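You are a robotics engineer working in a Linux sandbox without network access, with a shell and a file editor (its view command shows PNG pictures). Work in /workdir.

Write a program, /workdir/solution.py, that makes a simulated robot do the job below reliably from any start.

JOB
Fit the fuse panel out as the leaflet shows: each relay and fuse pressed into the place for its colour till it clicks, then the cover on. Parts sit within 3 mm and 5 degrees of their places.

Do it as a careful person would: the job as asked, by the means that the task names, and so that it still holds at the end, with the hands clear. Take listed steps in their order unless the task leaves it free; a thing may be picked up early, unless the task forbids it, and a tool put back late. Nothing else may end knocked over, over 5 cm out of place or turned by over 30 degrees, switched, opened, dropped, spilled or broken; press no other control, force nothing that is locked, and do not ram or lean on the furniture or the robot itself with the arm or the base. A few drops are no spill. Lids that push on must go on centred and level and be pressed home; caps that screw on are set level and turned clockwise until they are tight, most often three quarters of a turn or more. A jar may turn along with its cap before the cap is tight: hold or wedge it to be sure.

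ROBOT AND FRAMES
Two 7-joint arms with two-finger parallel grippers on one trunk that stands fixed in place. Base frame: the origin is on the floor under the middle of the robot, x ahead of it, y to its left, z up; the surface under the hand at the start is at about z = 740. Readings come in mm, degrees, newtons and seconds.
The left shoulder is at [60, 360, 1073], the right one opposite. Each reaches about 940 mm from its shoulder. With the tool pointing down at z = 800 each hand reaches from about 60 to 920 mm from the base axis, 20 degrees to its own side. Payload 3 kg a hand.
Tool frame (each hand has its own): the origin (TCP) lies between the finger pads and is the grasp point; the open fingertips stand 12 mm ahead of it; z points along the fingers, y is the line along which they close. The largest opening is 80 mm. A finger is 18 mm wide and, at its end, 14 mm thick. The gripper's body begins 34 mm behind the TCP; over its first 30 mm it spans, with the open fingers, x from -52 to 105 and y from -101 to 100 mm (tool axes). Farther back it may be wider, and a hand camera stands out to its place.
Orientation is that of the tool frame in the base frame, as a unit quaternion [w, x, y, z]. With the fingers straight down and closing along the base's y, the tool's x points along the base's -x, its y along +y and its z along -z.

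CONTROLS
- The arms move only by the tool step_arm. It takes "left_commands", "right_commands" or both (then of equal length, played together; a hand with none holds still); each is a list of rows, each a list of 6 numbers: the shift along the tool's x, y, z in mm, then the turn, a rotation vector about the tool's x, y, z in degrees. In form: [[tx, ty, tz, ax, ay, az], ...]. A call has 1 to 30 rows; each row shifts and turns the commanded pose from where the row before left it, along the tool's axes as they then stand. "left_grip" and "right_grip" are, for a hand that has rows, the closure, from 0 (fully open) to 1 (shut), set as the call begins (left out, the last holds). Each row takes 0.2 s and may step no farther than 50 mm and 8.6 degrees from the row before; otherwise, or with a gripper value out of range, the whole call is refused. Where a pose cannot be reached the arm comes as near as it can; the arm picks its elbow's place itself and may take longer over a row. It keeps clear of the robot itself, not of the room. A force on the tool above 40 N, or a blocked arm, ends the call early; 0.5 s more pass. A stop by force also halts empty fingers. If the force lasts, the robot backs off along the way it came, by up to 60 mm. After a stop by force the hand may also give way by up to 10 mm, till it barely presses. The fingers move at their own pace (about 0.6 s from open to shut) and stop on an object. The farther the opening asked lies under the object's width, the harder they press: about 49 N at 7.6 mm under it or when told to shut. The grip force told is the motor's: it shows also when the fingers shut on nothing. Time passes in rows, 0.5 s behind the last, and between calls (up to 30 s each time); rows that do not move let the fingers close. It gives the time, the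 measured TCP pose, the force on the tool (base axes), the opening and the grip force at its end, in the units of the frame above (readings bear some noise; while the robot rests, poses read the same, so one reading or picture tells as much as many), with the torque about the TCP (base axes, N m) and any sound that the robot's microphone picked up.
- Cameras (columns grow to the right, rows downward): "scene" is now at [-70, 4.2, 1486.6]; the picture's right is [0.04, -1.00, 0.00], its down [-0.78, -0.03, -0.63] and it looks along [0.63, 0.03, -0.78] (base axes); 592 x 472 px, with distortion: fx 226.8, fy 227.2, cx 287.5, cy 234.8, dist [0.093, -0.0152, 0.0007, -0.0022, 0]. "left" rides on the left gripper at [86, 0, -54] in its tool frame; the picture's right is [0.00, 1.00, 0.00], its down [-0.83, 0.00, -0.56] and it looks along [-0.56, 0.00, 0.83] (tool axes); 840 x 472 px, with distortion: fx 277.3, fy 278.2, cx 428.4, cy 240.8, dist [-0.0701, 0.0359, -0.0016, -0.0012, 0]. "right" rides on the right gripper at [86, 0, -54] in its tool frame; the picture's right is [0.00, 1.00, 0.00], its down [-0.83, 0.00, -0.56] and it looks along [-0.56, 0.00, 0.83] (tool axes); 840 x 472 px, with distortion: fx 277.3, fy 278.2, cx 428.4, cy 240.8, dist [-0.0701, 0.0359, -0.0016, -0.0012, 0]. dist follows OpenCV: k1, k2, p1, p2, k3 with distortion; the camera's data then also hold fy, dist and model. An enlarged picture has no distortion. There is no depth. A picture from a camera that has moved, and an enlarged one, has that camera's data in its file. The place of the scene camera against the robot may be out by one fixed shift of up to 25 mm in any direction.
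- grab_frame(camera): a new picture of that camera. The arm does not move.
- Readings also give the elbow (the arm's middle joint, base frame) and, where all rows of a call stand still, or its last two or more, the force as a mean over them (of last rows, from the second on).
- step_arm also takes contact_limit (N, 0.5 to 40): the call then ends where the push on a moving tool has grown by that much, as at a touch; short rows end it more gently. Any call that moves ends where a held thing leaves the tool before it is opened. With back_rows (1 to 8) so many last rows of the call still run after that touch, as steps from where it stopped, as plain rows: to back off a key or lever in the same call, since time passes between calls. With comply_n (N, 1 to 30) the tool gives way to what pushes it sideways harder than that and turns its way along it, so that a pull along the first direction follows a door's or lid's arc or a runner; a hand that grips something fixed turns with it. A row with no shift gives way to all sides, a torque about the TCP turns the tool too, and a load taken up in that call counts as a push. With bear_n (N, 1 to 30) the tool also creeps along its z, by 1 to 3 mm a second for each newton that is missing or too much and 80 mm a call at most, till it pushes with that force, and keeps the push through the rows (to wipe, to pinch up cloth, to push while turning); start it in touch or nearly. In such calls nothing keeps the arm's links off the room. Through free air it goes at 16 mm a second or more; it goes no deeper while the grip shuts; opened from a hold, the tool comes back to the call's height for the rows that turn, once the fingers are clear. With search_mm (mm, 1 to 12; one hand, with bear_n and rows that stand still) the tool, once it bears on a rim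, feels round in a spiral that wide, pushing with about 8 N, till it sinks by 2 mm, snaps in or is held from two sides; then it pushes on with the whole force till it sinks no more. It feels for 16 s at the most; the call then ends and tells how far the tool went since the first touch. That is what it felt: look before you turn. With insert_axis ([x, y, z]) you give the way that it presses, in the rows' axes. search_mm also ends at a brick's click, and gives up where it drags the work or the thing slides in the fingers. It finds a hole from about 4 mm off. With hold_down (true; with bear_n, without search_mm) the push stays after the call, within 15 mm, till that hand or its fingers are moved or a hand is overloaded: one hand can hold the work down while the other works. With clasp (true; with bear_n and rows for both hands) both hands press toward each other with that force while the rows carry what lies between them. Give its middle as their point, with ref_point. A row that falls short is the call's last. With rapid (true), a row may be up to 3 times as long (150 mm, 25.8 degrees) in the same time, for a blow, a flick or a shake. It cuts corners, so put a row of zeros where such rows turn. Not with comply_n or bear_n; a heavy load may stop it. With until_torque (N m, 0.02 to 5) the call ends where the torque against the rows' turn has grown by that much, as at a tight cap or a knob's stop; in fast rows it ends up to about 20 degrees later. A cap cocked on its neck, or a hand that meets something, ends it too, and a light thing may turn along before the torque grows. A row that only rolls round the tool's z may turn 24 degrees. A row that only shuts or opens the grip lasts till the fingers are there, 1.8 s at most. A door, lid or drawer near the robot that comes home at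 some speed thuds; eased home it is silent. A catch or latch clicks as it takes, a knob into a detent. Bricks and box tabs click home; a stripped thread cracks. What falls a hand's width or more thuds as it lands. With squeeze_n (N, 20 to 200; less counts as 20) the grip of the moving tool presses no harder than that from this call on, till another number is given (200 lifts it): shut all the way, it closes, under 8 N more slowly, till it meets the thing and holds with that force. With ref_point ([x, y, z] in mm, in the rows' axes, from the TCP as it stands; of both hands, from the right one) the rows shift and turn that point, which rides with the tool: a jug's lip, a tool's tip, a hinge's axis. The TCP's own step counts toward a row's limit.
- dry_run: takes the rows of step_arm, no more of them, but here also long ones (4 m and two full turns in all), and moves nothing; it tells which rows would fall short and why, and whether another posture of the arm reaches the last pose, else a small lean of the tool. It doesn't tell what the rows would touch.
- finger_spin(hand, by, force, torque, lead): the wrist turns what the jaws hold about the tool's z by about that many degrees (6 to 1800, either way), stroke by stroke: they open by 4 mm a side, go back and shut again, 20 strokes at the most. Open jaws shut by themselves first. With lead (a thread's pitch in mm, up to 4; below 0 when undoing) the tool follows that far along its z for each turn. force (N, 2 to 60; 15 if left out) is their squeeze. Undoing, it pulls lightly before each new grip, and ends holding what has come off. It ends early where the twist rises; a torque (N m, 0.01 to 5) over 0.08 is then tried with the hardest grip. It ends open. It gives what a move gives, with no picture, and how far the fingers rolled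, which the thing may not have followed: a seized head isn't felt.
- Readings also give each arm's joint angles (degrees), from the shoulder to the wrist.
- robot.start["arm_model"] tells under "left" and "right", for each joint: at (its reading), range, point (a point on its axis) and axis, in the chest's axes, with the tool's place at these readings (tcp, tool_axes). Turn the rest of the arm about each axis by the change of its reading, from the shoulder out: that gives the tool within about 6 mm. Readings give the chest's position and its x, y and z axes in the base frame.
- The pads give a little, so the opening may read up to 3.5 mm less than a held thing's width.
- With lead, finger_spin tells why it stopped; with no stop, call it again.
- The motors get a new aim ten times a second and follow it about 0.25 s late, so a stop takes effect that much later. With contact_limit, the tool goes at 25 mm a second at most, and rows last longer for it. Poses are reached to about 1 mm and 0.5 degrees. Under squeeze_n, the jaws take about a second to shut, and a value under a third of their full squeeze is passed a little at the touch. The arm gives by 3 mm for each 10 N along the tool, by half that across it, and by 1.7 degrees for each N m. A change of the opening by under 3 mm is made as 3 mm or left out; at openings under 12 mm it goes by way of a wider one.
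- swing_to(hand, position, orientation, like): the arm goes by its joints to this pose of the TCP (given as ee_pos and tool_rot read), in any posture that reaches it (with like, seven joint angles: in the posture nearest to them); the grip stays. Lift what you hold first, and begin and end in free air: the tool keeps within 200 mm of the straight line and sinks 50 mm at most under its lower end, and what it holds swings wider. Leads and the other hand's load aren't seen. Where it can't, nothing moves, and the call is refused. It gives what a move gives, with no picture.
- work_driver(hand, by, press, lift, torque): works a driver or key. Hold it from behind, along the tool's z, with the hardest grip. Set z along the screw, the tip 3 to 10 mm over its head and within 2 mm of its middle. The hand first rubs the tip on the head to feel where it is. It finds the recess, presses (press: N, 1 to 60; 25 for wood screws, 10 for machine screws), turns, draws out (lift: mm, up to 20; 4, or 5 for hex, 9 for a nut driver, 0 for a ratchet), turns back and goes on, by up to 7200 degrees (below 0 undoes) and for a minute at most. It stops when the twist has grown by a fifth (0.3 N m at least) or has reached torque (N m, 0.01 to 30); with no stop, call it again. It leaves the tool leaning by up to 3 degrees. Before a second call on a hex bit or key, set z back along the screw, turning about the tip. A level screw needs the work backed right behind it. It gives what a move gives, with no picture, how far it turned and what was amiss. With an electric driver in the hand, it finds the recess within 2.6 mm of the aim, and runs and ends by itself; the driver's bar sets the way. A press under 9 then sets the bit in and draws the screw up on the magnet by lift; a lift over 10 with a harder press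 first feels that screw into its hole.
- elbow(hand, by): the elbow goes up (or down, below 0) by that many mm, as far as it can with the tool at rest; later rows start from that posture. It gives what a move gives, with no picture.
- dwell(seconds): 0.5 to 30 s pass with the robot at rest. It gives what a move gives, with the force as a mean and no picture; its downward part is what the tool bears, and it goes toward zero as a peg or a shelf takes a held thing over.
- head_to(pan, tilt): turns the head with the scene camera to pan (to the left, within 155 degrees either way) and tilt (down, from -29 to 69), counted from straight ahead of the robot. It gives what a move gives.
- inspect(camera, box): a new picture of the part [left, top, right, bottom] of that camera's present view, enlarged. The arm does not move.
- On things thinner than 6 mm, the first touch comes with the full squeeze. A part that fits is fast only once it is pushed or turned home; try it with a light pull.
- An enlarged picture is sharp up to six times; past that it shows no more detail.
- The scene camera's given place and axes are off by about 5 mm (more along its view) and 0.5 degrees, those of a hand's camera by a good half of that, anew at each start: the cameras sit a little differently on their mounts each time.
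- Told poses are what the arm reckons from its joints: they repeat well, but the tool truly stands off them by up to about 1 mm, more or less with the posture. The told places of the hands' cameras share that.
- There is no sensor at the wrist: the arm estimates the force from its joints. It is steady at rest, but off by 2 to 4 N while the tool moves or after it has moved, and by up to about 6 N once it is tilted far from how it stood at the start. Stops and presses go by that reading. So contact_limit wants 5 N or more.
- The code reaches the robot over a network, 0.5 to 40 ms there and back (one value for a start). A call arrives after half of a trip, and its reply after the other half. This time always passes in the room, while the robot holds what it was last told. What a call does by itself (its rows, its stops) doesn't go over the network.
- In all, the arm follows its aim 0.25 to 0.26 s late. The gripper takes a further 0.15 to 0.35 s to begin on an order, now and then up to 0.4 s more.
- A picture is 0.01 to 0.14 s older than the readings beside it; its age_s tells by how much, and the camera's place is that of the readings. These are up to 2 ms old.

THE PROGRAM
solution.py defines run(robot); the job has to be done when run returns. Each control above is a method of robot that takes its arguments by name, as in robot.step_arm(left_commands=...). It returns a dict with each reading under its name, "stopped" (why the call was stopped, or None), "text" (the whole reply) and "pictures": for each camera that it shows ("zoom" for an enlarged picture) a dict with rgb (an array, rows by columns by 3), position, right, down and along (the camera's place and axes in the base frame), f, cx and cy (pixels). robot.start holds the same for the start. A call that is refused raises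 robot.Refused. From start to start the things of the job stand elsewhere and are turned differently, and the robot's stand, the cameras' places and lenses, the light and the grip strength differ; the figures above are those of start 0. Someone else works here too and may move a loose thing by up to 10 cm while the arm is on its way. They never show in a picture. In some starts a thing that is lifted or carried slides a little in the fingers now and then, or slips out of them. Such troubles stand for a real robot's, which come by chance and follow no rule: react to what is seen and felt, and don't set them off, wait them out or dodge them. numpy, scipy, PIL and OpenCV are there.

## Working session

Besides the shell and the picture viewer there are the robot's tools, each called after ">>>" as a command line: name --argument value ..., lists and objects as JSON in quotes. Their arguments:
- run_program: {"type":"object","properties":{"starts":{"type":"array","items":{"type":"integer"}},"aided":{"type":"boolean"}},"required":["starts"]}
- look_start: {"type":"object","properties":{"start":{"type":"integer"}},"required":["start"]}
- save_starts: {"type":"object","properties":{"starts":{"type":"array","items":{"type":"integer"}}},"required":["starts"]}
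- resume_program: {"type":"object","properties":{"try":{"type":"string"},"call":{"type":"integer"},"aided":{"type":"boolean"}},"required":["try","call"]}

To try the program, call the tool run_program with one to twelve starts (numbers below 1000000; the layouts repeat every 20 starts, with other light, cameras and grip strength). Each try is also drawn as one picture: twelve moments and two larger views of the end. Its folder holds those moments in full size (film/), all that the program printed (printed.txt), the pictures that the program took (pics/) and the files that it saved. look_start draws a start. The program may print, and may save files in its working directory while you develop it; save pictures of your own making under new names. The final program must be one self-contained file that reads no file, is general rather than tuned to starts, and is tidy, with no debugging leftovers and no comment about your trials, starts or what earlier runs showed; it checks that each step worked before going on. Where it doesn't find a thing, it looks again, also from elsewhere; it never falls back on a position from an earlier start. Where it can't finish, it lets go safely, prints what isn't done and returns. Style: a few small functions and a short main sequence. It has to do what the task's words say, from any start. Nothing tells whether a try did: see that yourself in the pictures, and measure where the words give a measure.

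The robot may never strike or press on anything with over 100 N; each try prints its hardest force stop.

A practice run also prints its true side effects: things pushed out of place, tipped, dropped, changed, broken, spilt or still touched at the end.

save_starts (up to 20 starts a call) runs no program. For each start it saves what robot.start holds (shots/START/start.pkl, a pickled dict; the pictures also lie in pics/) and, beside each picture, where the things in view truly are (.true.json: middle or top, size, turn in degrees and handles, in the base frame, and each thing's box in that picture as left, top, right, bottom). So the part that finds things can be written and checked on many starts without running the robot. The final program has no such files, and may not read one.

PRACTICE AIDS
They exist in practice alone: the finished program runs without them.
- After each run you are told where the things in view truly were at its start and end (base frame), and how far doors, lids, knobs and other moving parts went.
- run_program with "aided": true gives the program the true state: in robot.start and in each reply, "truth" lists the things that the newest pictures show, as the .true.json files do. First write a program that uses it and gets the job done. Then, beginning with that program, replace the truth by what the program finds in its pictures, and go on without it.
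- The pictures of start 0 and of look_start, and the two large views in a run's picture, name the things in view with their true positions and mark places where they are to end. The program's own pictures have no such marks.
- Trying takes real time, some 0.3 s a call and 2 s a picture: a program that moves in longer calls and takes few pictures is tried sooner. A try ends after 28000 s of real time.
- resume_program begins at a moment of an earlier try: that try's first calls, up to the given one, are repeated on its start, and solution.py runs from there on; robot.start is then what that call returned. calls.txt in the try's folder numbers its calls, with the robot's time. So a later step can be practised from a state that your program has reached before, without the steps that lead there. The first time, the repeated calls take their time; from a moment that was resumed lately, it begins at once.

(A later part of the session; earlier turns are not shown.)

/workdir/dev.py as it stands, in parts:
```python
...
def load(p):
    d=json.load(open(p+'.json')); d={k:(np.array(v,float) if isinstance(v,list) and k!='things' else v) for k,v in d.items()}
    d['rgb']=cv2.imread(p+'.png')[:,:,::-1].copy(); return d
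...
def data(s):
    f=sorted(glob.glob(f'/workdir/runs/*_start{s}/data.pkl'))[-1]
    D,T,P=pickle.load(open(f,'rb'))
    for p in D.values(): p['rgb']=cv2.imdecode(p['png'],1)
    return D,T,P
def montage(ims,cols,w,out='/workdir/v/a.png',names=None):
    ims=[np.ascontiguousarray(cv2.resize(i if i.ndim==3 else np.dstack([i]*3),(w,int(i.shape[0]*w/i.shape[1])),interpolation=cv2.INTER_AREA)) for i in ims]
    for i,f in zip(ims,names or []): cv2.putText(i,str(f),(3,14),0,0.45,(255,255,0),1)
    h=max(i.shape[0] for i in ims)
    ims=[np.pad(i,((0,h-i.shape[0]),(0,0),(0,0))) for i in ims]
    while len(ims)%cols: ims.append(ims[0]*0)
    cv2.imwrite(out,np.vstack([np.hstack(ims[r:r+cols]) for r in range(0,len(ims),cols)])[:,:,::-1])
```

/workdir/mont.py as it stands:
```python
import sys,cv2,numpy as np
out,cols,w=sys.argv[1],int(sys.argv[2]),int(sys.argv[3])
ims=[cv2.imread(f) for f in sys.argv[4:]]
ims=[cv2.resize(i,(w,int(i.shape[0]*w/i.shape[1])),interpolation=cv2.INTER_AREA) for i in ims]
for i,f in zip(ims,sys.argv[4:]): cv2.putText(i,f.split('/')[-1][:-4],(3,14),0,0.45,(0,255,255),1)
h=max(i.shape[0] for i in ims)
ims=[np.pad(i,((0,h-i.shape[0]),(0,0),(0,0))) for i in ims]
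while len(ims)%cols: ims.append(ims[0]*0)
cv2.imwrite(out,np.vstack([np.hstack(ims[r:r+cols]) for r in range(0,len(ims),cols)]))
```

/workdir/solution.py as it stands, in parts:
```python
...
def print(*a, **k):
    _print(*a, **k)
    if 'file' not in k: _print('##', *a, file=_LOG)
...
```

```bash
cd /workdir && grep -n -A6 "##   panel" runs/009_start0/log.txt | cut -c1-300 | tail -20; grep -i -c click runs/009_start0/log.txt
```

```text
114-##   left to go [0.37 0.12 9.29]
115-90 t148 step_ left=20 contact_limit=30 -> [605.1, -25.5, 799.2] F [0.7, 0.1, 2.2] gap 21.1 q [71, 53, -41, 96, 44, 49, 10] stopped in row 15 (left hand): the force on the tool changed by as much as was asked; the commanded pose now lies on the row's line, as far along as the tool got ["stopped i
116-##   left to go [ 0.87 -0.28  4.89]
117-91 t149 step_ left=2 -> [605.1, -25.5, 799.2] F [3.3, -0.8, 2.3] gap 21.1 q [71, 53, -41, 96, 44, 49, 10]  
--
162:##   panel [ 0.84  0.16 -0.67] [ 0.02  0.   -0.19] 0.86
163-128 t211 step_ right=1 -> [554.0, 37.0, 812.9] F [0.0, -0.8, -1.0] gap 7.8 q [50, 37, -12, 108, 12, 37, 31]  
164-129 t212 step_ right=8 contact_limit=7 -> [554.1, 37.4, 801.6] F [-0.3, 0.0, 0.9] gap 7.8 q [50, 38, -12, 107, 12, 36, 31] stopped in row 6 (right hand): the force on the tool changed by as much as was asked; the commanded pose now lies on the row's line, as far along as the tool got ["stopped i
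165-##   left to go [ 0.63  0.37 10.03]
166-130 t216 step_ right=21 contact_limit=30 -> [554.6, 37.2, 797.2] F [-2.1, -2.0, 1.2] gap 7.8 q [50, 38, -11, 107, 12, 36, 31] stopped in row 15 (right hand): the force on the tool changed by as much as was asked; the commanded pose now lies on the row's line, as far along as the tool got ["stopp
167-##   left to go [1.13 0.17 5.63]
168-131 t217 step_ right=2 -> [554.6, 37.2, 797.2] F [-1.7, -1.9, 0.5] gap 7.8 q [50, 38, -11, 107, 12, 36, 31]  
--
198:##   panel [ 0.44  0.06 -1.11] [ 0.06  0.09 -0.14] 0.86
199-156 t252 step_ right=1 -> [553.0, 7.9, 811.3] F [-0.4, -0.9, -0.1] gap 7.8 q [49, 34, -12, 112, 13, 34, 28]  
200-157 t254 step_ right=8 contact_limit=7 -> [553.9, 8.1, 799.6] F [-1.5, -0.7, -1.4] gap 7.8 q [48, 36, -12, 112, 13, 33, 28] stopped in row 7 (right hand): the force on the tool changed by as much as was asked; the commanded pose now lies on the row's line, as far along as the tool got ["stopped 
201-##   left to go [ 1.12 -0.17  8.92]
202-158 t258 step_ right=20 contact_limit=30 -> [553.8, 8.2, 796.0] F [-1.8, -1.5, 0.4] gap 7.8 q [48, 36, -11, 112, 13, 33, 28] stopped in row 14 (right hand): the force on the tool changed by as much as was asked; the commanded pose now lies on the row's line, as far along as the tool got ["stoppe
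203-##   left to go [ 1.02 -0.07  5.32]
204-159 t258 step_ right=2 -> [553.8, 8.2, 796.0] F [0.5, -0.9, 0.3] gap 7.8 q [48, 36, -11, 112, 13, 33, 28]  
0
```

```bash
cd /workdir && grep -E "^(48|49|89|90|129|130|158) " runs/009_start0/log.txt; sed -n 45,52p runs/009_start0/calls.txt | cut -c1-400; cat runs/009_start0/printed.txt | head -30; python -c "
import json
d=json.load(open('shots/0/pics/000_scene.true.json')) if __import__('os').path.exists('shots/0/pics/000_scene.true.json') else None
print(json.dumps(d)[:3000])"
```

```text
48 t76 step_ left=8 contact_limit=7 -> [605.9, 24.5, 803.2] F [0.0, 0.6, 1.1] gap 21.1 q [55, 41, -24, 105, 26, 39, 16] stopped in row 5 (left hand): the force on the tool changed by as much as was asked; the commanded pose now lies on the row's line, as far along as the tool got ["stopped in row 5 (left hand): the force on the tool changed by as much as was asked; the commanded pose now lies on the row's line, as far along as the tool got"]
49 t80 step_ left=21 contact_limit=30 -> [606.0, 24.9, 798.4] F [-0.2, 0.0, 2.9] gap 21.1 q [54, 42, -24, 105, 26, 39, 15] stopped in row 15 (left hand): the force on the tool changed by as much as was asked; the commanded pose now lies on the row's line, as far along as the tool got ["stopped in row 15 (left hand): the force on the tool changed by as much as was asked; the commanded pose now lies on the row's line, as far along as the tool got"]
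89 t145 step_ left=8 contact_limit=7 -> [604.6, -25.1, 803.6] F [0.7, -1.4, 2.3] gap 21.1 q [72, 53, -42, 96, 45, 49, 10] stopped in row 5 (left hand): the force on the tool changed by as much as was asked; the commanded pose now lies on the row's line, as far along as the tool got ["stopped in row 5 (left hand): the force on the tool changed by as much as was asked; the commanded pose now lies on the row's line, as far along as the tool got"]
90 t148 step_ left=20 contact_limit=30 -> [605.1, -25.5, 799.2] F [0.7, 0.1, 2.2] gap 21.1 q [71, 53, -41, 96, 44, 49, 10] stopped in row 15 (left hand): the force on the tool changed by as much as was asked; the commanded pose now lies on the row's line, as far along as the tool got ["stopped in row 15 (left hand): the force on the tool changed by as much as was asked; the commanded pose now lies on the row's line, as far along as the tool got"]
129 t212 step_ right=8 contact_limit=7 -> [554.1, 37.4, 801.6] F [-0.3, 0.0, 0.9] gap 7.8 q [50, 38, -12, 107, 12, 36, 31] stopped in row 6 (right hand): the force on the tool changed by as much as was asked; the commanded pose now lies on the row's line, as far along as the tool got ["stopped in row 6 (right hand): the force on the tool changed by as much as was asked; the commanded pose now lies on the row's line, as far along as the tool got"]
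130 t216 step_ right=21 contact_limit=30 -> [554.6, 37.2, 797.2] F [-2.1, -2.0, 1.2] gap 7.8 q [50, 38, -11, 107, 12, 36, 31] stopped in row 15 (right hand): the force on the tool changed by as much as was asked; the commanded pose now lies on the row's line, as far along as the tool got ["stopped in row 15 (right hand): the force on the tool changed by as much as was asked; the commanded pose now lies on the row's line, as far along as the tool got"]
158 t258 step_ right=20 contact_limit=30 -> [553.8, 8.2, 796.0] F [-1.8, -1.5, 0.4] gap 7.8 q [48, 36, -11, 112, 13, 33, 28] stopped in row 14 (right hand): the force on the tool changed by as much as was asked; the commanded pose now lies on the row's line, as far along as the tool got ["stopped in row 14 (right hand): the force on the tool changed by as much as was asked; the commanded pose now lies on the row's line, as far along as the tool got"]
45 73.8 s step_arm
46 73.8 s inspect
47 74.6 s step_arm
48 76.0 s step_arm
49 79.6 s step_arm
50 80.5 s step_arm
51 81.6 s step_arm
52 82.3 s step_arm
  held [-0.08 -0.14 -0.15] [-0.2  0.4 -0.3] 0.75
  held [ 2.18 -0.04 -1.99] [-0.  -0.2 -0.1] 0.82
  panel [ 0.03 -0.2  -0.22] [-0.09  0.04 -0.07] 0.98
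  left to go [ 0.02  0.08 10.36]
  left to go [0.12 0.48 5.56]
  held [ 0.03 -0.5   0.79] [-0.5 -0.2 -0.1] 0.67
  held [ 1.27 -0.11 -1.07] [ 0.2 -0.4  0.1] 0.72
  panel [ 0.09 -0.11 -0.35] [-0.09 -0.02 -0.16] 0.99
  left to go [0.37 0.12 9.29]
  left to go [ 0.87 -0.28  4.89]
  held [ 0.14 -1.01 -0.38] [-0.3  0.3  0.1] 0.65
  held [ 0.24 -0.18 -0.67] [0.4 0.3 0.1] 0.55
  panel [ 0.84  0.16 -0.67] [ 0.02  0.   -0.19] 0.86
  left to go [ 0.63  0.37 10.03]
  left to go [1.13 0.17 5.63]
  held [ 0.15 -1.07  0.54] [-0.6  0.1  0. ] 0.65
  held [-0.28 -0.2  -1.79] [ 0.3 -0.2  0.2] 0.55
  panel [ 0.44  0.06 -1.11] [ 0.06  0.09 -0.14] 0.86
  left to go [ 1.12 -0.17  8.92]
  left to go [ 1.02 -0.07  5.32]
{"time_s": 0.0, "things": [{"name": "fuse panel cover", "centre": [759.0, -443.0, 768.0], "size": [221.0, 117.0, 57.0], "yaw": 110.0, "tilt": 0, "foot_top_z": [740.0, 797.0], "box": [362, 184, 422, 216]}, {"name": "green blade fuse", "centre": [605.0, 437.0, 744.0], "size": [9.0, 29.0, 34.0], "yaw": 82.0, "tilt": 90, "foot_top_z": [740.0, 749.0], "box": [190, 219, 200, 226]}, {"name": "red blade fuse", "centre": [690.0, 359.0, 744.0], "size": [9.0, 29.0, 34.0], "yaw": 98.0, "tilt": 90, "foot_top_z": [740.0, 749.0], "box": [214, 206, 222, 212]}, {"name": "yellow blade fuse", "centre": [717.0, 124.0, 744.0], "size": [9.0, 29.0, 34.0], "yaw": -47.0, "tilt": 90, "foot_top_z": [740.0, 749.0], "box": [264, 203, 273, 210]}, {"name": "blue blade fuse", "centre": [415.0, 58.0, 744.0], "size": [9.0, 29.0, 34.0], "yaw": 68.0, "tilt": 90, "foot_top_z": [740.0, 749.0], "box": [274, 257, 284, 266]}, {"name": "yellow blade fuse", "centre": [652.0, 212.0, 744.0], "size": [9.0, 29.0, 34.0], "yaw": -32.0, "tilt": 90, "foot_top_z": [740.0, 749.0], "box": [243, 213, 252, 220]}, {"name": "orange blade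 fuse", "centre": [373.0, 132.0, 744.0], "size": [9.0, 29.0, 34.0], "yaw": 0.0, "tilt": 90, "foot_top_z": [740.0, 749.0], "box": [254, 266, 262, 275]}, {"name": "green blade fuse", "centre": [655.0, 123.0, 744.0], "size": [9.0, 29.0, 34.0], "yaw": -20.0, "tilt": 90, "foot_top_z": [740.0, 749.0], "box": [264, 212, 272, 220]}, {"name": "white plug-in relay", "centre": [626.0, -230.0, 751.0], "size": [22.0, 28.0, 36.0], "yaw": -137.0, "tilt": 90, "foot_top_z": [740.0, 762.0], "box": [342, 216, 352, 225]}, {"name": "purple plug-in relay", "centre": [722.0, -223.0, 751.0], "size": [22.0, 28.0, 36.0], "yaw": 46.0, "tilt": 90, "foot_top_z": [740.0, 762.0], "box": [339, 202, 349, 210]}, {"name": "purple plug-in relay", "centre": [734.0, -35.0, 751.0], "size": [22.0, 28.0, 36.0], "yaw": -8.0, "tilt": 90, "foot_top_z": [740.0, 762.0], "box": [299, 200, 306, 207]}, {"name": "teal plug-in relay", "centre": [461.0, -69.0, 751.0], "size": [22.0, 28.0, 36.0], "yaw": -120.0, "tilt": 90, "foot_top_z": [740.0, 762.0], "box": [306, 245, 317, 255]}, {"name": "relay strip", "centre": [535.0, -335.0, 749.0], "size": [194.0, 52.0, 19.0], "yaw": -90.0, "tilt": 0, "foot_top_z": [740.0, 759.0], "box": [351, 231, 404, 246]}, {"name": "fuse strip", "centre": [565.0, 255.0, 749.0], "size": [236.0, 52.0, 19.0], "yaw": -90.0, "tilt": 0, "foot_top_z": [740.0, 759.0], "box": [205, 222, 263, 236]}, {"name": "leaflet", "centre": [889.0, -38.0, 873.0], "size": [420.0, 193.0, 265.0], "yaw": -90.0, "tilt": 0, "foot_top_z": [740.0, 1005.0], "box": [259, 125, 355, 197]}]}
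```

```bash
cd /workdir && python mont.py v/a.png 2 1500 runs/009_start0/pics/057_zoom.png runs/009_start0/pics/066_zoom.png runs/009_start0/pics/154_zoom.png runs/009_start0/pics/162_zoom.png
```

```text
(no output)
```

View /workdir/v/a.png

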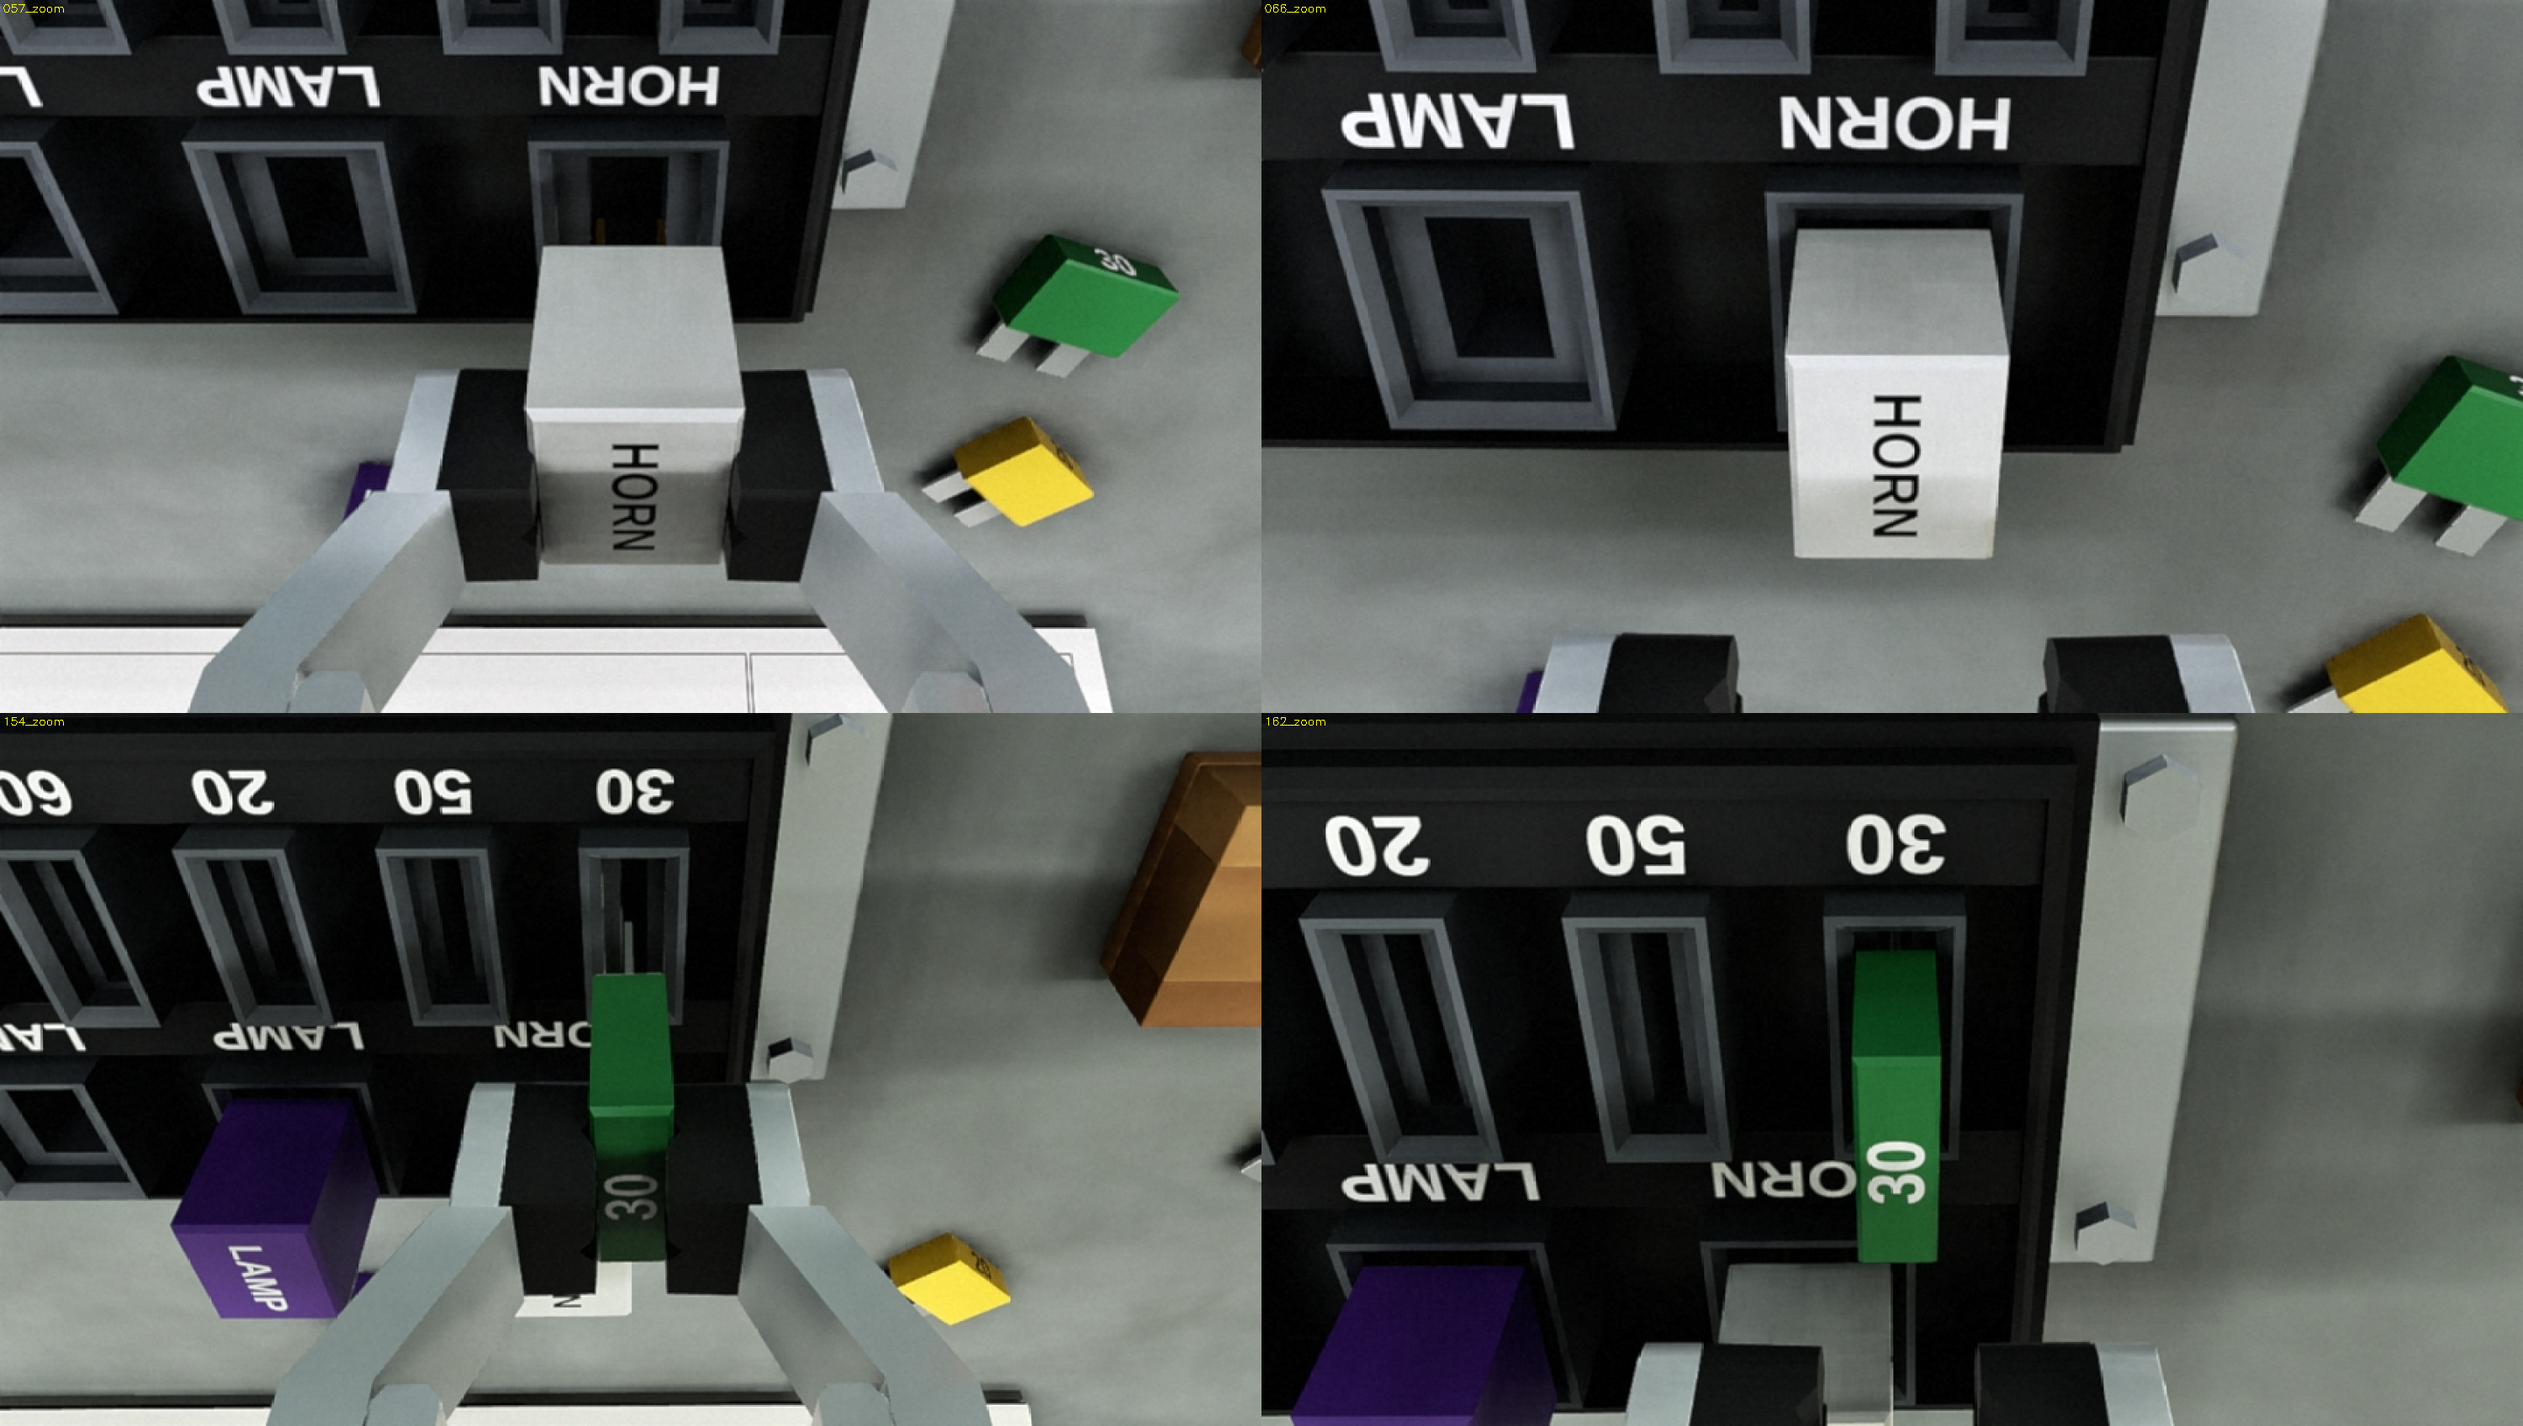

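```bash
cd /workdir && cat > solution.py <<'E'
import numpy as np
def run(robot):
    r=robot.start
    print([k for k in r])
    for i in range(26):
        r=robot.step_arm(left_commands=[[0,0,2 if i<4 else 1.2,0,0,0],[0]*6,[0]*6])
        ex=[l for l in r['text'].split('\n') if l and not l.startswith(('left','right','chest','head','clock','truth'))]
        print(i,r['left_ee_pos'],r['left_wrist_force'][2],r['left_finger_gap'],r['stopped'],ex)
        if r['stopped']: break
    print(r['text'])
E
```

```text
(no output)
```

>>> resume_program --try "009_start0" --call 47

```text
start 0: the program ran to its end; ended at 101 s after 24 calls; force stops 1, the hardest at 44 N; side effects: panel relay0 is still touched; picture: runs/010_start0/film.png
truly, at the start (base frame, mm): fuse panel cover middle [759.0, -443.0, 768.0], turned 110.0 degrees; green blade fuse middle [605.0, 437.0, 744.0], turned 82.0 degrees; red blade fuse middle [690.0, 359.0, 744.0], turned 98.0 degrees; yellow blade fuse middle [717.0, 124.0, 744.0], turned -47.0 degrees; blue blade fuse middle [415.0, 58.0, 744.0], turned 68.0 degrees; yellow blade fuse middle [652.0, 212.0, 744.0], turned -32.0 degrees; orange blade fuse middle [373.0, 132.0, 744.0], turned 0.0 degrees; green blade fuse middle [655.0, 123.0, 744.0], turned -20.0 degrees; white plug-in relay middle [626.0, -230.0, 751.0], turned -137.0 degrees; purple plug-in relay middle [722.0, -223.0, 751.0], turned 46.0 degrees; purple plug-in relay middle [734.0, -35.0, 751.0], turned -8.0 degrees; teal plug-in relay middle [461.0, -69.0, 751.0], turned -120.0 degrees; relay strip middle [535.0, -335.0, 749.0], turned -90.0 degrees; fuse strip middle [565.0, 255.0, 749.0], turned -90.0 degrees; leaflet middle [889.0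, -38.0, 873.0], turned -90.0 degrees
truly, at the end (base frame, mm): fuse panel cover middle [759.0, -443.0, 768.0], turned 110.0 degrees; green blade fuse middle [605.0, 437.0, 744.0], turned 82.0 degrees; red blade fuse middle [690.0, 359.0, 744.0], turned 98.0 degrees; yellow blade fuse middle [717.0, 124.0, 744.0], turned -47.0 degrees; blue blade fuse middle [415.0, 58.0, 744.0], turned 68.0 degrees; yellow blade fuse middle [652.0, 212.0, 744.0], turned -32.0 degrees; orange blade fuse middle [373.0, 132.0, 744.0], turned 0.0 degrees; green blade fuse middle [655.0, 123.0, 744.0], turned -20.0 degrees; white plug-in relay middle [604.0, 25.0, 782.0], turned -90.0 degrees; purple plug-in relay middle [722.0, -223.0, 751.0], turned 46.0 degrees; purple plug-in relay middle [734.0, -35.0, 751.0], turned -8.0 degrees; teal plug-in relay middle [461.0, -69.0, 751.0], turned -120.0 degrees; fuse strip middle [565.0, 255.0, 749.0], turned -90.0 degrees; leaflet middle [889.0, -38.0, 873.0], turned -90.0 degrees; relay strip middle [535.0, -335.0, 749.0], turned -90.0 degrees
_joint angles', 'right_elbow', "left joints allow a turn about the tool's z of", 'chest position', 'chest axes', 'head pan, tilt', 'pictures', 'arm_model']
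0 [605.7, 24.0, 810.2] 0.9 21.1 None []
1 [605.5, 24.2, 807.8] 1.1 21.1 None []
2 [605.5, 24.3, 805.8] 1.4 21.1 None []
3 [605.7, 24.4, 803.7] 1.5 21.1 None []
4 [605.8, 24.4, 803.4] 3.5 21.1 None []
5 [605.7, 24.4, 802.7] 5.2 21.1 None []
6 [605.8, 24.4, 802.6] 6.5 21.1 None []
7 [606.0, 24.6, 802.1] 9.4 21.1 None []
8 [606.1, 24.6, 801.7] 10.4 21.1 None []
9 [606.1, 24.5, 801.1] 12.3 21.1 None []
10 [606.0, 24.3, 800.4] 13.3 21.1 None []
11 [605.9, 24.3, 800.3] 13.6 21.1 None []
12 [606.0, 24.3, 800.0] 15.3 21.1 None []
13 [605.7, 24.6, 799.7] 16.7 21.1 None []
14 [605.8, 24.6, 799.5] 19.9 21.1 None []
15 [605.7, 24.6, 799.2] 21.0 21.1 None []
16 [606.1, 24.3, 799.2] 23.9 21.1 None []
17 [606.1, 24.3, 798.9] 24.8 21.1 None []
18 [606.1, 24.3, 798.7] 28.4 21.1 None []
19 [606.0, 24.6, 798.6] 29.8 21.1 None []
20 [605.9, 24.6, 798.5] 33.5 21.1 None []
21 [605.9, 24.6, 798.5] 34.5 21.1 None []
22 [605.8, 24.6, 798.4] 37.9 21.1 None []
23 [605.8, 24.6, 798.4] 4.0 21.1 stopped in row 2 (left hand): the force on the tool passed its limit at 44 N (the readings are from after the stop); the commanded pose is now the measured one ['stops so far: 1, the hardest at 44 N', 'stopped in row 2 (left hand): the force on the tool passed its limit at 44 N (the readings are from after the stop); the commanded pose is now the measured one']
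clock: 100.8
left_ee_pos: [605.8, 24.6, 798.4]
left_tool_rot: [0.003, 0.001, 1.0, -0.002]
left_wrist_force: [-2.1, 0.3, 4.0]
left_ft_torque: [0.21, 0.13, -0.02]
left_finger_gap: 21.1
left_grip_force: 49.5
left_joint angles: [54.4, 41.7, -23.9, 105.1, 25.7, 38.1, 15.4]
left_elbow: [242.2, 163.1, 1259.0]
right_ee_pos: [400.0, -470.3, 1010.0]
right_tool_rot: [0.002, -0.001, 1.0, -0.001]
right_wrist_force: [-0.9, -0.1, 0.5]
right_ft_torque: [-0.05, 0.02, 0.1]
right_finger_gap: 42.1
right_grip_force: 0.1
right_joint angles: [-12.9, -29.8, -5.2, 157.7, -3.3, 51.7, -15.4]
right_elbow: [-25.0, -348.0, 1387.9]
left joints allow a turn about the tool's z of: [270.0, -120.0]
chest position: [-0.0, -0.0, 1073.0]
chest axes: [[1.0, 0.0, 0.0], [0.0, 1.0, 0.0], [0.0, 0.0, 1.0]]
head pan, tilt: [2.5, 51.0]
stops so far: 1, the hardest at 44 N
stopped in row 2 (left hand): the force on the tool passed its limit at 44 N (the readings are from after the stop); the commanded pose is now the measured one
```

View /workdir/runs/010_start0/film.png

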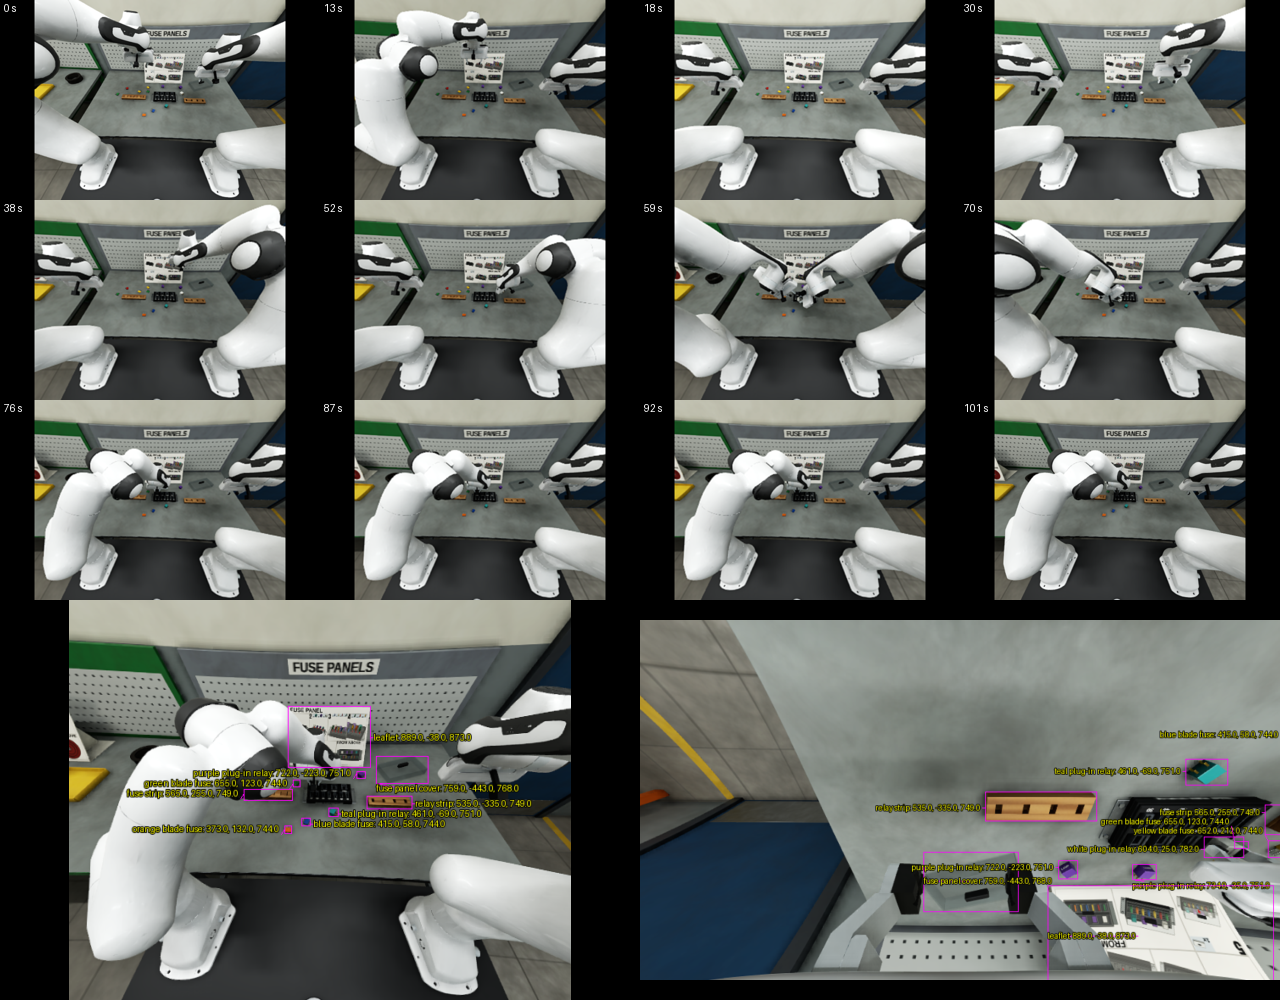

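```bash
cd /workdir && head -c 1500 runs/010_start0/printed.txt; ls runs/010_start0/film; ls runs
```

```text
['stopped', 'text', 'clock', 'left_ee_pos', 'left_tool_rot', 'left_wrist_force', 'left_ft_torque', 'left_finger_gap', 'left_grip_force', 'left_joint angles', 'left_elbow', 'right_ee_pos', 'right_tool_rot', 'right_wrist_force', 'right_ft_torque', 'right_finger_gap', 'right_grip_force', 'right_joint angles', 'right_elbow', "left joints allow a turn about the tool's z of", 'chest position', 'chest axes', 'head pan, tilt', 'pictures', 'arm_model']
0 [605.7, 24.0, 810.2] 0.9 21.1 None []
1 [605.5, 24.2, 807.8] 1.1 21.1 None []
2 [605.5, 24.3, 805.8] 1.4 21.1 None []
3 [605.7, 24.4, 803.7] 1.5 21.1 None []
4 [605.8, 24.4, 803.4] 3.5 21.1 None []
5 [605.7, 24.4, 802.7] 5.2 21.1 None []
6 [605.8, 24.4, 802.6] 6.5 21.1 None []
7 [606.0, 24.6, 802.1] 9.4 21.1 None []
8 [606.1, 24.6, 801.7] 10.4 21.1 None []
9 [606.1, 24.5, 801.1] 12.3 21.1 None []
10 [606.0, 24.3, 800.4] 13.3 21.1 None []
11 [605.9, 24.3, 800.3] 13.6 21.1 None []
12 [606.0, 24.3, 800.0] 15.3 21.1 None []
13 [605.7, 24.6, 799.7] 16.7 21.1 None []
14 [605.8, 24.6, 799.5] 19.9 21.1 None []
15 [605.7, 24.6, 799.2] 21.0 21.1 None []
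16 [606.1, 24.3, 799.2] 23.9 21.1 None []
17 [606.1, 24.3, 798.9] 24.8 21.1 None []
18 [606.1, 24.3, 798.7] 28.4 21.1 None []
19 [606.0, 24.6, 798.6] 29.8 21.1 None []
20 [605.9, 24.6, 798.5] 33.5 21.1 None []
21 [605.9, 24.6, 798.5] 34.5 21.1 None []
22 [605.8, 24.6, 798.4] 37.9 21.1 None []
23 [605.8, 24.6, 798.4] 4.0 21.1 stopped in row 2 (left hand): the force on the tool passed its limit at00_0s.png
01_13s.png
02_18s.png
03_30s.png
04_38s.png
05_52s.png
06_59s.png
07_70s.png
08_76s.png
09_87s.png
10_92s.png
11_101s.png
002_start0
003_start0
004_start0
005_start0
006_start3
007_start0
007_start1
007_start10
007_start11
007_start12
007_start2
007_start4
007_start5
007_start6
007_start7
007_start8
007_start9
008_start13
008_start14
008_start15
008_start16
008_start17
008_start18
008_start19
009_start0
010_start0
```

```bash
cd /workdir && cat > solution.py <<'E'
import numpy as np
def show(i,r):
    ex=[l for l in r['text'].split('\n') if l and not l.startswith(('left','right','chest','head','clock','truth','stops so'))]
    print(i,r['left_ee_pos'],r['left_wrist_force'],r['left_ft_torque'],ex or '')
def run(robot):
    for i in range(16):
        r=robot.step_arm(left_commands=[[0,0,-1.2,0,0,0],[0]*6,[0]*6])
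        show(i,r)
        if r['stopped']: break
E
```

```text
(no output)
```

>>> resume_program --try "010_start0" --call 71

```text
start 0: the program ran to its end; ended at 119 s after 16 calls; force stops 1, the hardest at 44 N; side effects: panel relay0 is still touched; picture: runs/011_start0/film.png
truly, at the start (base frame, mm): fuse panel cover middle [759.0, -443.0, 768.0], turned 110.0 degrees; green blade fuse middle [605.0, 437.0, 744.0], turned 82.0 degrees; red blade fuse middle [690.0, 359.0, 744.0], turned 98.0 degrees; yellow blade fuse middle [717.0, 124.0, 744.0], turned -47.0 degrees; blue blade fuse middle [415.0, 58.0, 744.0], turned 68.0 degrees; yellow blade fuse middle [652.0, 212.0, 744.0], turned -32.0 degrees; orange blade fuse middle [373.0, 132.0, 744.0], turned 0.0 degrees; green blade fuse middle [655.0, 123.0, 744.0], turned -20.0 degrees; white plug-in relay middle [626.0, -230.0, 751.0], turned -137.0 degrees; purple plug-in relay middle [722.0, -223.0, 751.0], turned 46.0 degrees; purple plug-in relay middle [734.0, -35.0, 751.0], turned -8.0 degrees; teal plug-in relay middle [461.0, -69.0, 751.0], turned -120.0 degrees; relay strip middle [535.0, -335.0, 749.0], turned -90.0 degrees; fuse strip middle [565.0, 255.0, 749.0], turned -90.0 degrees; leaflet middle [889.0, -38.0, 873.0], turned -90.0 degrees
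truly, at the end (base frame, mm): fuse panel cover middle [759.0, -443.0, 768.0], turned 110.0 degrees; red blade fuse middle [690.0, 359.0, 744.0], turned 98.0 degrees; yellow blade fuse middle [717.0, 124.0, 744.0], turned -47.0 degrees; blue blade fuse middle [415.0, 58.0, 744.0], turned 68.0 degrees; yellow blade fuse middle [652.0, 212.0, 744.0], turned -32.0 degrees; orange blade fuse middle [373.0, 132.0, 744.0], turned 0.0 degrees; green blade fuse middle [655.0, 123.0, 744.0], turned -20.0 degrees; white plug-in relay middle [605.0, 25.0, 800.0], turned -90.0 degrees; purple plug-in relay middle [722.0, -223.0, 751.0], turned 46.0 degrees; purple plug-in relay middle [734.0, -35.0, 751.0], turned -8.0 degrees; teal plug-in relay middle [461.0, -69.0, 751.0], turned -120.0 degrees; fuse strip middle [565.0, 255.0, 749.0], turned -90.0 degrees; leaflet middle [889.0, -38.0, 873.0], turned -90.0 degrees; relay strip middle [535.0, -335.0, 749.0], turned -90.0 degrees
0 [605.9, 24.5, 798.4] [-3.6, 0.2, 2.5] [0.28, -0.04, -0.03] 
1 [605.9, 24.5, 798.4] [-2.2, -1.3, 0.4] [0.23, 0.01, -0.04] 
2 [605.9, 24.5, 798.4] [-2.0, -1.7, -0.5] [0.2, 0.08, -0.12] 
3 [605.9, 24.5, 798.4] [-2.1, -2.2, -3.5] [0.26, 0.0, 0.02] 
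4 [605.9, 24.5, 798.5] [-1.9, -2.3, -6.8] [0.19, 0.18, -0.01] 
5 [605.9, 24.6, 798.5] [-1.7, -2.7, -9.3] [0.2, 0.06, -0.02] 
6 [605.9, 24.6, 798.5] [-1.2, -3.0, -11.9] [0.18, 0.03, -0.02] 
7 [605.9, 24.6, 798.5] [0.4, -4.0, -15.8] [0.14, 0.01, -0.01] 
8 [606.8, 24.6, 808.9] [-0.1, 0.5, 0.3] [0.05, 0.0, 0.25] 
9 [606.6, 24.6, 809.5] [-0.2, 0.6, -0.6] [0.0, -0.01, 0.25] 
10 [606.7, 24.5, 810.6] [-0.6, 1.3, -1.2] [-0.07, 0.02, 0.09] 
11 [606.5, 24.6, 811.7] [0.0, 1.5, -1.1] [-0.02, 0.05, 0.09] 
12 [606.6, 24.6, 813.1] [0.3, 1.0, -1.5] [-0.01, 0.04, 0.16] 
13 [606.7, 24.8, 814.0] [-0.4, 0.6, -2.1] [0.04, 0.04, 0.13] 
14 [606.8, 24.6, 815.0] [-0.7, 1.0, -1.9] [0.05, -0.05, 0.11] 
15 [606.6, 24.8, 816.4] [-0.1, 0.5, -2.7] [0.11, -0.05, 0.09]
```

```bash
cd /workdir && cat dev.py; ls runs/007_start0 runs/002_start0/pics runs/003_start0/pics | head -80
```

```text
import json,cv2,numpy as np
def load(p):
    d=json.load(open(p+'.json')); d={k:(np.array(v,float) if isinstance(v,list) and k!='things' else v) for k,v in d.items()}
    d['rgb']=cv2.imread(p+'.png')[:,:,::-1].copy(); return d
def ray(c,u,v): return c['along']+(u-c['cx'])/c['f']*c['right']+(v-c['cy'])/c['f']*c['down']
def onz(c,u,v,z):
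    r=ray(c,u,v); return c['position']+r*(z-c['position'][2])/r[2]
def tri(*obs):
    A=0;b=0
    for c,u,v in obs:
        r=ray(c,u,v); r=r/np.linalg.norm(r); M=np.eye(3)-np.outer(r,r); A=A+M; b=b+M@c['position']
    return np.linalg.solve(A,b)
np.set_printoptions(precision=2,suppress=True,linewidth=160)
import pickle,glob
def data(s):
    f=sorted(glob.glob(f'/workdir/runs/*_start{s}/data.pkl'))[-1]
    D,T,P=pickle.load(open(f,'rb'))
    for p in D.values(): p['rgb']=cv2.imdecode(p['png'],1)
    return D,T,P
def montage(ims,cols,w,out='/workdir/v/a.png',names=None):
    ims=[np.ascontiguousarray(cv2.resize(i if i.ndim==3 else np.dstack([i]*3),(w,int(i.shape[0]*w/i.shape[1])),interpolation=cv2.INTER_AREA)) for i in ims]
    for i,f in zip(ims,names or []): cv2.putText(i,str(f),(3,14),0,0.45,(255,255,0),1)
    h=max(i.shape[0] for i in ims)
    ims=[np.pad(i,((0,h-i.shape[0]),(0,0),(0,0))) for i in ims]
    while len(ims)%cols: ims.append(ims[0]*0)
    cv2.imwrite(out,np.vstack([np.hstack(ims[r:r+cols]) for r in range(0,len(ims),cols)])[:,:,::-1])
runs/002_start0/pics:
000_left.json
000_left.png
000_right.json
000_right.png
000_scene.json
000_scene.png
003_scene.json
003_scene.png
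004_zoom.json
004_zoom.png
005_zoom.json
005_zoom.png
006_zoom.json
006_zoom.png
008_right.json
008_right.png
009_zoom.json
009_zoom.png
010_zoom.json
010_zoom.png
011_zoom.json
011_zoom.png
013_right.json
013_right.png
014_zoom.json
014_zoom.png

runs/003_start0/pics:
000_left.json
000_left.png
000_right.json
000_right.png
000_scene.json
000_scene.png
006_zoom.json
006_zoom.png
007_zoom.json
007_zoom.png
013_zoom.json
013_zoom.png
014_zoom.json
014_zoom.png
022_zoom.json
022_zoom.png
025_zoom.json
025_zoom.png
031_zoom.json
031_zoom.png
035_zoom.json
035_zoom.png
038_zoom.json
038_zoom.png
042_zoom.json
042_zoom.png
045_zoom.json
045_zoom.png

runs/007_start0:
calls.txt
data.pkl
film
film.png
pics
printed.txt
solution.py
```

```bash
cd /workdir && cat > solution.py <<'E'
import numpy as np
def show(i,r):
    ex=[l for l in r['text'].split('\n') if l and l.split(':')[0] not in KEYS]
    print(i,r['left_ee_pos'][2],r['left_wrist_force'][2],ex or '',[k for k in r if k not in KEYS] or '')
def run(robot):
    global KEYS
    KEYS=set(robot.start)
    for i in range(21):
        r=robot.step_arm(left_commands=[[0,0,2 if i<4 else 1.2,0,0,0],[0]*6,[0]*6])
        show(i,r)
        if r['stopped']: break
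E
```

```text
(no output)
```

>>> resume_program --try "009_start0" --call 47

```text
start 0: the program ran to its end; ended at 98 s after 21 calls; force stops 0; side effects: panel relay0 is still touched; picture: runs/012_start0/film.png
truly, at the start (base frame, mm): fuse panel cover middle [759.0, -443.0, 768.0], turned 110.0 degrees; green blade fuse middle [605.0, 437.0, 744.0], turned 82.0 degrees; red blade fuse middle [690.0, 359.0, 744.0], turned 98.0 degrees; yellow blade fuse middle [717.0, 124.0, 744.0], turned -47.0 degrees; blue blade fuse middle [415.0, 58.0, 744.0], turned 68.0 degrees; yellow blade fuse middle [652.0, 212.0, 744.0], turned -32.0 degrees; orange blade fuse middle [373.0, 132.0, 744.0], turned 0.0 degrees; green blade fuse middle [655.0, 123.0, 744.0], turned -20.0 degrees; white plug-in relay middle [626.0, -230.0, 751.0], turned -137.0 degrees; purple plug-in relay middle [722.0, -223.0, 751.0], turned 46.0 degrees; purple plug-in relay middle [734.0, -35.0, 751.0], turned -8.0 degrees; teal plug-in relay middle [461.0, -69.0, 751.0], turned -120.0 degrees; relay strip middle [535.0, -335.0, 749.0], turned -90.0 degrees; fuse strip middle [565.0, 255.0, 749.0], turned -90.0 degrees; leaflet middle [889.0, -38.0, 873.0], turned -90.0 degrees
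truly, at the end (base frame, mm): fuse panel cover middle [759.0, -443.0, 768.0], turned 110.0 degrees; red blade fuse middle [690.0, 359.0, 744.0], turned 98.0 degrees; yellow blade fuse middle [717.0, 124.0, 744.0], turned -47.0 degrees; blue blade fuse middle [415.0, 58.0, 744.0], turned 68.0 degrees; yellow blade fuse middle [652.0, 212.0, 744.0], turned -32.0 degrees; orange blade fuse middle [373.0, 132.0, 744.0], turned 0.0 degrees; green blade fuse middle [655.0, 123.0, 744.0], turned -20.0 degrees; white plug-in relay middle [605.0, 25.0, 782.0], turned -90.0 degrees; purple plug-in relay middle [722.0, -223.0, 751.0], turned 46.0 degrees; purple plug-in relay middle [734.0, -35.0, 751.0], turned -8.0 degrees; teal plug-in relay middle [461.0, -69.0, 751.0], turned -120.0 degrees; fuse strip middle [565.0, 255.0, 749.0], turned -90.0 degrees; leaflet middle [889.0, -38.0, 873.0], turned -90.0 degrees; relay strip middle [535.0, -335.0, 749.0], turned -90.0 degrees
ce', 'right_mean force']
3 803.7 1.5 ['left_mean force: [-1.13, 0.79, 1.75]', 'right_mean force: [-2.87, -0.83, -0.6]'] ['left_mean force', 'right_mean force']
4 803.4 3.5 ['left_mean force: [-1.14, 0.7, 3.36]', 'right_mean force: [-2.87, -0.85, -0.6]'] ['left_mean force', 'right_mean force']
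5 802.7 5.2 ['left_mean force: [-1.49, 0.44, 5.13]', 'right_mean force: [-2.87, -0.85, -0.64]'] ['left_mean force', 'right_mean force']
6 802.6 6.5 ['left_mean force: [-2.01, 0.78, 6.52]', 'right_mean force: [-2.86, -0.84, -0.65]'] ['left_mean force', 'right_mean force']
7 802.1 9.4 ['left_mean force: [-2.38, 1.72, 9.28]', 'right_mean force: [-2.85, -0.85, -0.64]'] ['left_mean force', 'right_mean force']
8 801.7 10.4 ['left_mean force: [-2.39, 2.1, 10.36]', 'right_mean force: [-2.86, -0.85, -0.65]'] ['left_mean force', 'right_mean force']
9 801.1 12.3 ['left_mean force: [-3.31, 2.67, 12.33]', 'right_mean force: [-2.85, -0.88, -0.65]'] ['left_mean force', 'right_mean force']
10 800.4 13.3 ['left_mean force: [-3.87, 2.88, 13.25]', 'right_mean force: [-2.88, -0.87, -0.67]'] ['left_mean force', 'right_mean force']
11 800.3 13.6 ['left_mean force: [-2.16, 2.57, 13.53]', 'right_mean force: [-2.87, -0.87, -0.67]'] ['left_mean force', 'right_mean force']
12 800.0 15.3 ['left_mean force: [-4.82, 2.54, 15.34]', 'right_mean force: [-2.88, -0.87, -0.71]'] ['left_mean force', 'right_mean force']
13 799.7 16.7 ['left_mean force: [-3.25, 3.25, 16.69]', 'right_mean force: [-2.87, -0.81, -0.7]'] ['left_mean force', 'right_mean force']
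14 799.5 19.9 ['left_mean force: [-6.34, 4.28, 19.86]', 'right_mean force: [-2.89, -0.8, -0.71]'] ['left_mean force', 'right_mean force']
15 799.2 21.0 ['left_mean force: [-3.96, 4.23, 20.94]', 'right_mean force: [-2.88, -0.82, -0.7]'] ['left_mean force', 'right_mean force']
16 799.2 23.9 ['left_mean force: [-7.35, 5.14, 23.95]', 'right_mean force: [-2.9, -0.81, -0.69]'] ['left_mean force', 'right_mean force']
17 798.9 24.8 ['left_mean force: [-5.2, 4.37, 24.83]', 'right_mean force: [-2.91, -0.78, -0.69]'] ['left_mean force', 'right_mean force']
18 798.7 28.4 ['left_mean force: [-9.2, 5.6, 28.01]', 'right_mean force: [-2.88, -0.76, -0.67]'] ['left_mean force', 'right_mean force']
19 798.6 29.8 ['left_mean force: [-7.47, 5.83, 29.52]', 'right_mean force: [-2.88, -0.76, -0.68]'] ['left_mean force', 'right_mean force']
20 798.5 33.5 ['left_mean force: [-11.45, 7.23, 32.51]', 'right_mean force: [-2.89, -0.78, -0.67]'] ['left_mean force', 'right_mean force']
```

```bash
cd /workdir && python -c "
import cv2,numpy as np
from dev import *
D,T,P=data(0)
print(P,[ (k,D[k]['rgb'].shape) for k in D])
a=cv2.imread('runs/009_start0/pics/066_zoom.png')[:,:,::-1]
print(a.shape)
b=cv2.imread('runs/009_start0/pics/162_zoom.png')[:,:,::-1]
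g=lambda x:(255*(x/255.)**0.5).astype(np.uint8)
montage([g(a[90:400,20:620]),g(b[100:410,0:600])],1,1400)
"
```

```text
[575. -50. 776.] [('left_f30', (475, 840, 3)), ('left_f80', (475, 840, 3)), ('left_near', (475, 840, 3)), ('left_far', (475, 840, 3)), ('right_f30', (475, 840, 3)), ('right_f80', (475, 840, 3)), ('right_near', (475, 840, 3)), ('right_far', (475, 840, 3)), ('left_p0', (475, 840, 3)), ('left_p1', (475, 840, 3)), ('left_p2', (475, 840, 3)), ('left_p3', (475, 840, 3)), ('left_p4', (475, 840, 3)), ('leaflet', (475, 840, 3)), ('right_p0', (475, 840, 3)), ('right_p1', (475, 840, 3)), ('right_p2', (475, 840, 3)), ('right_p3', (475, 840, 3)), ('right_p4', (475, 840, 3)), ('cover', (475, 840, 3))]
(475, 840, 3)
```

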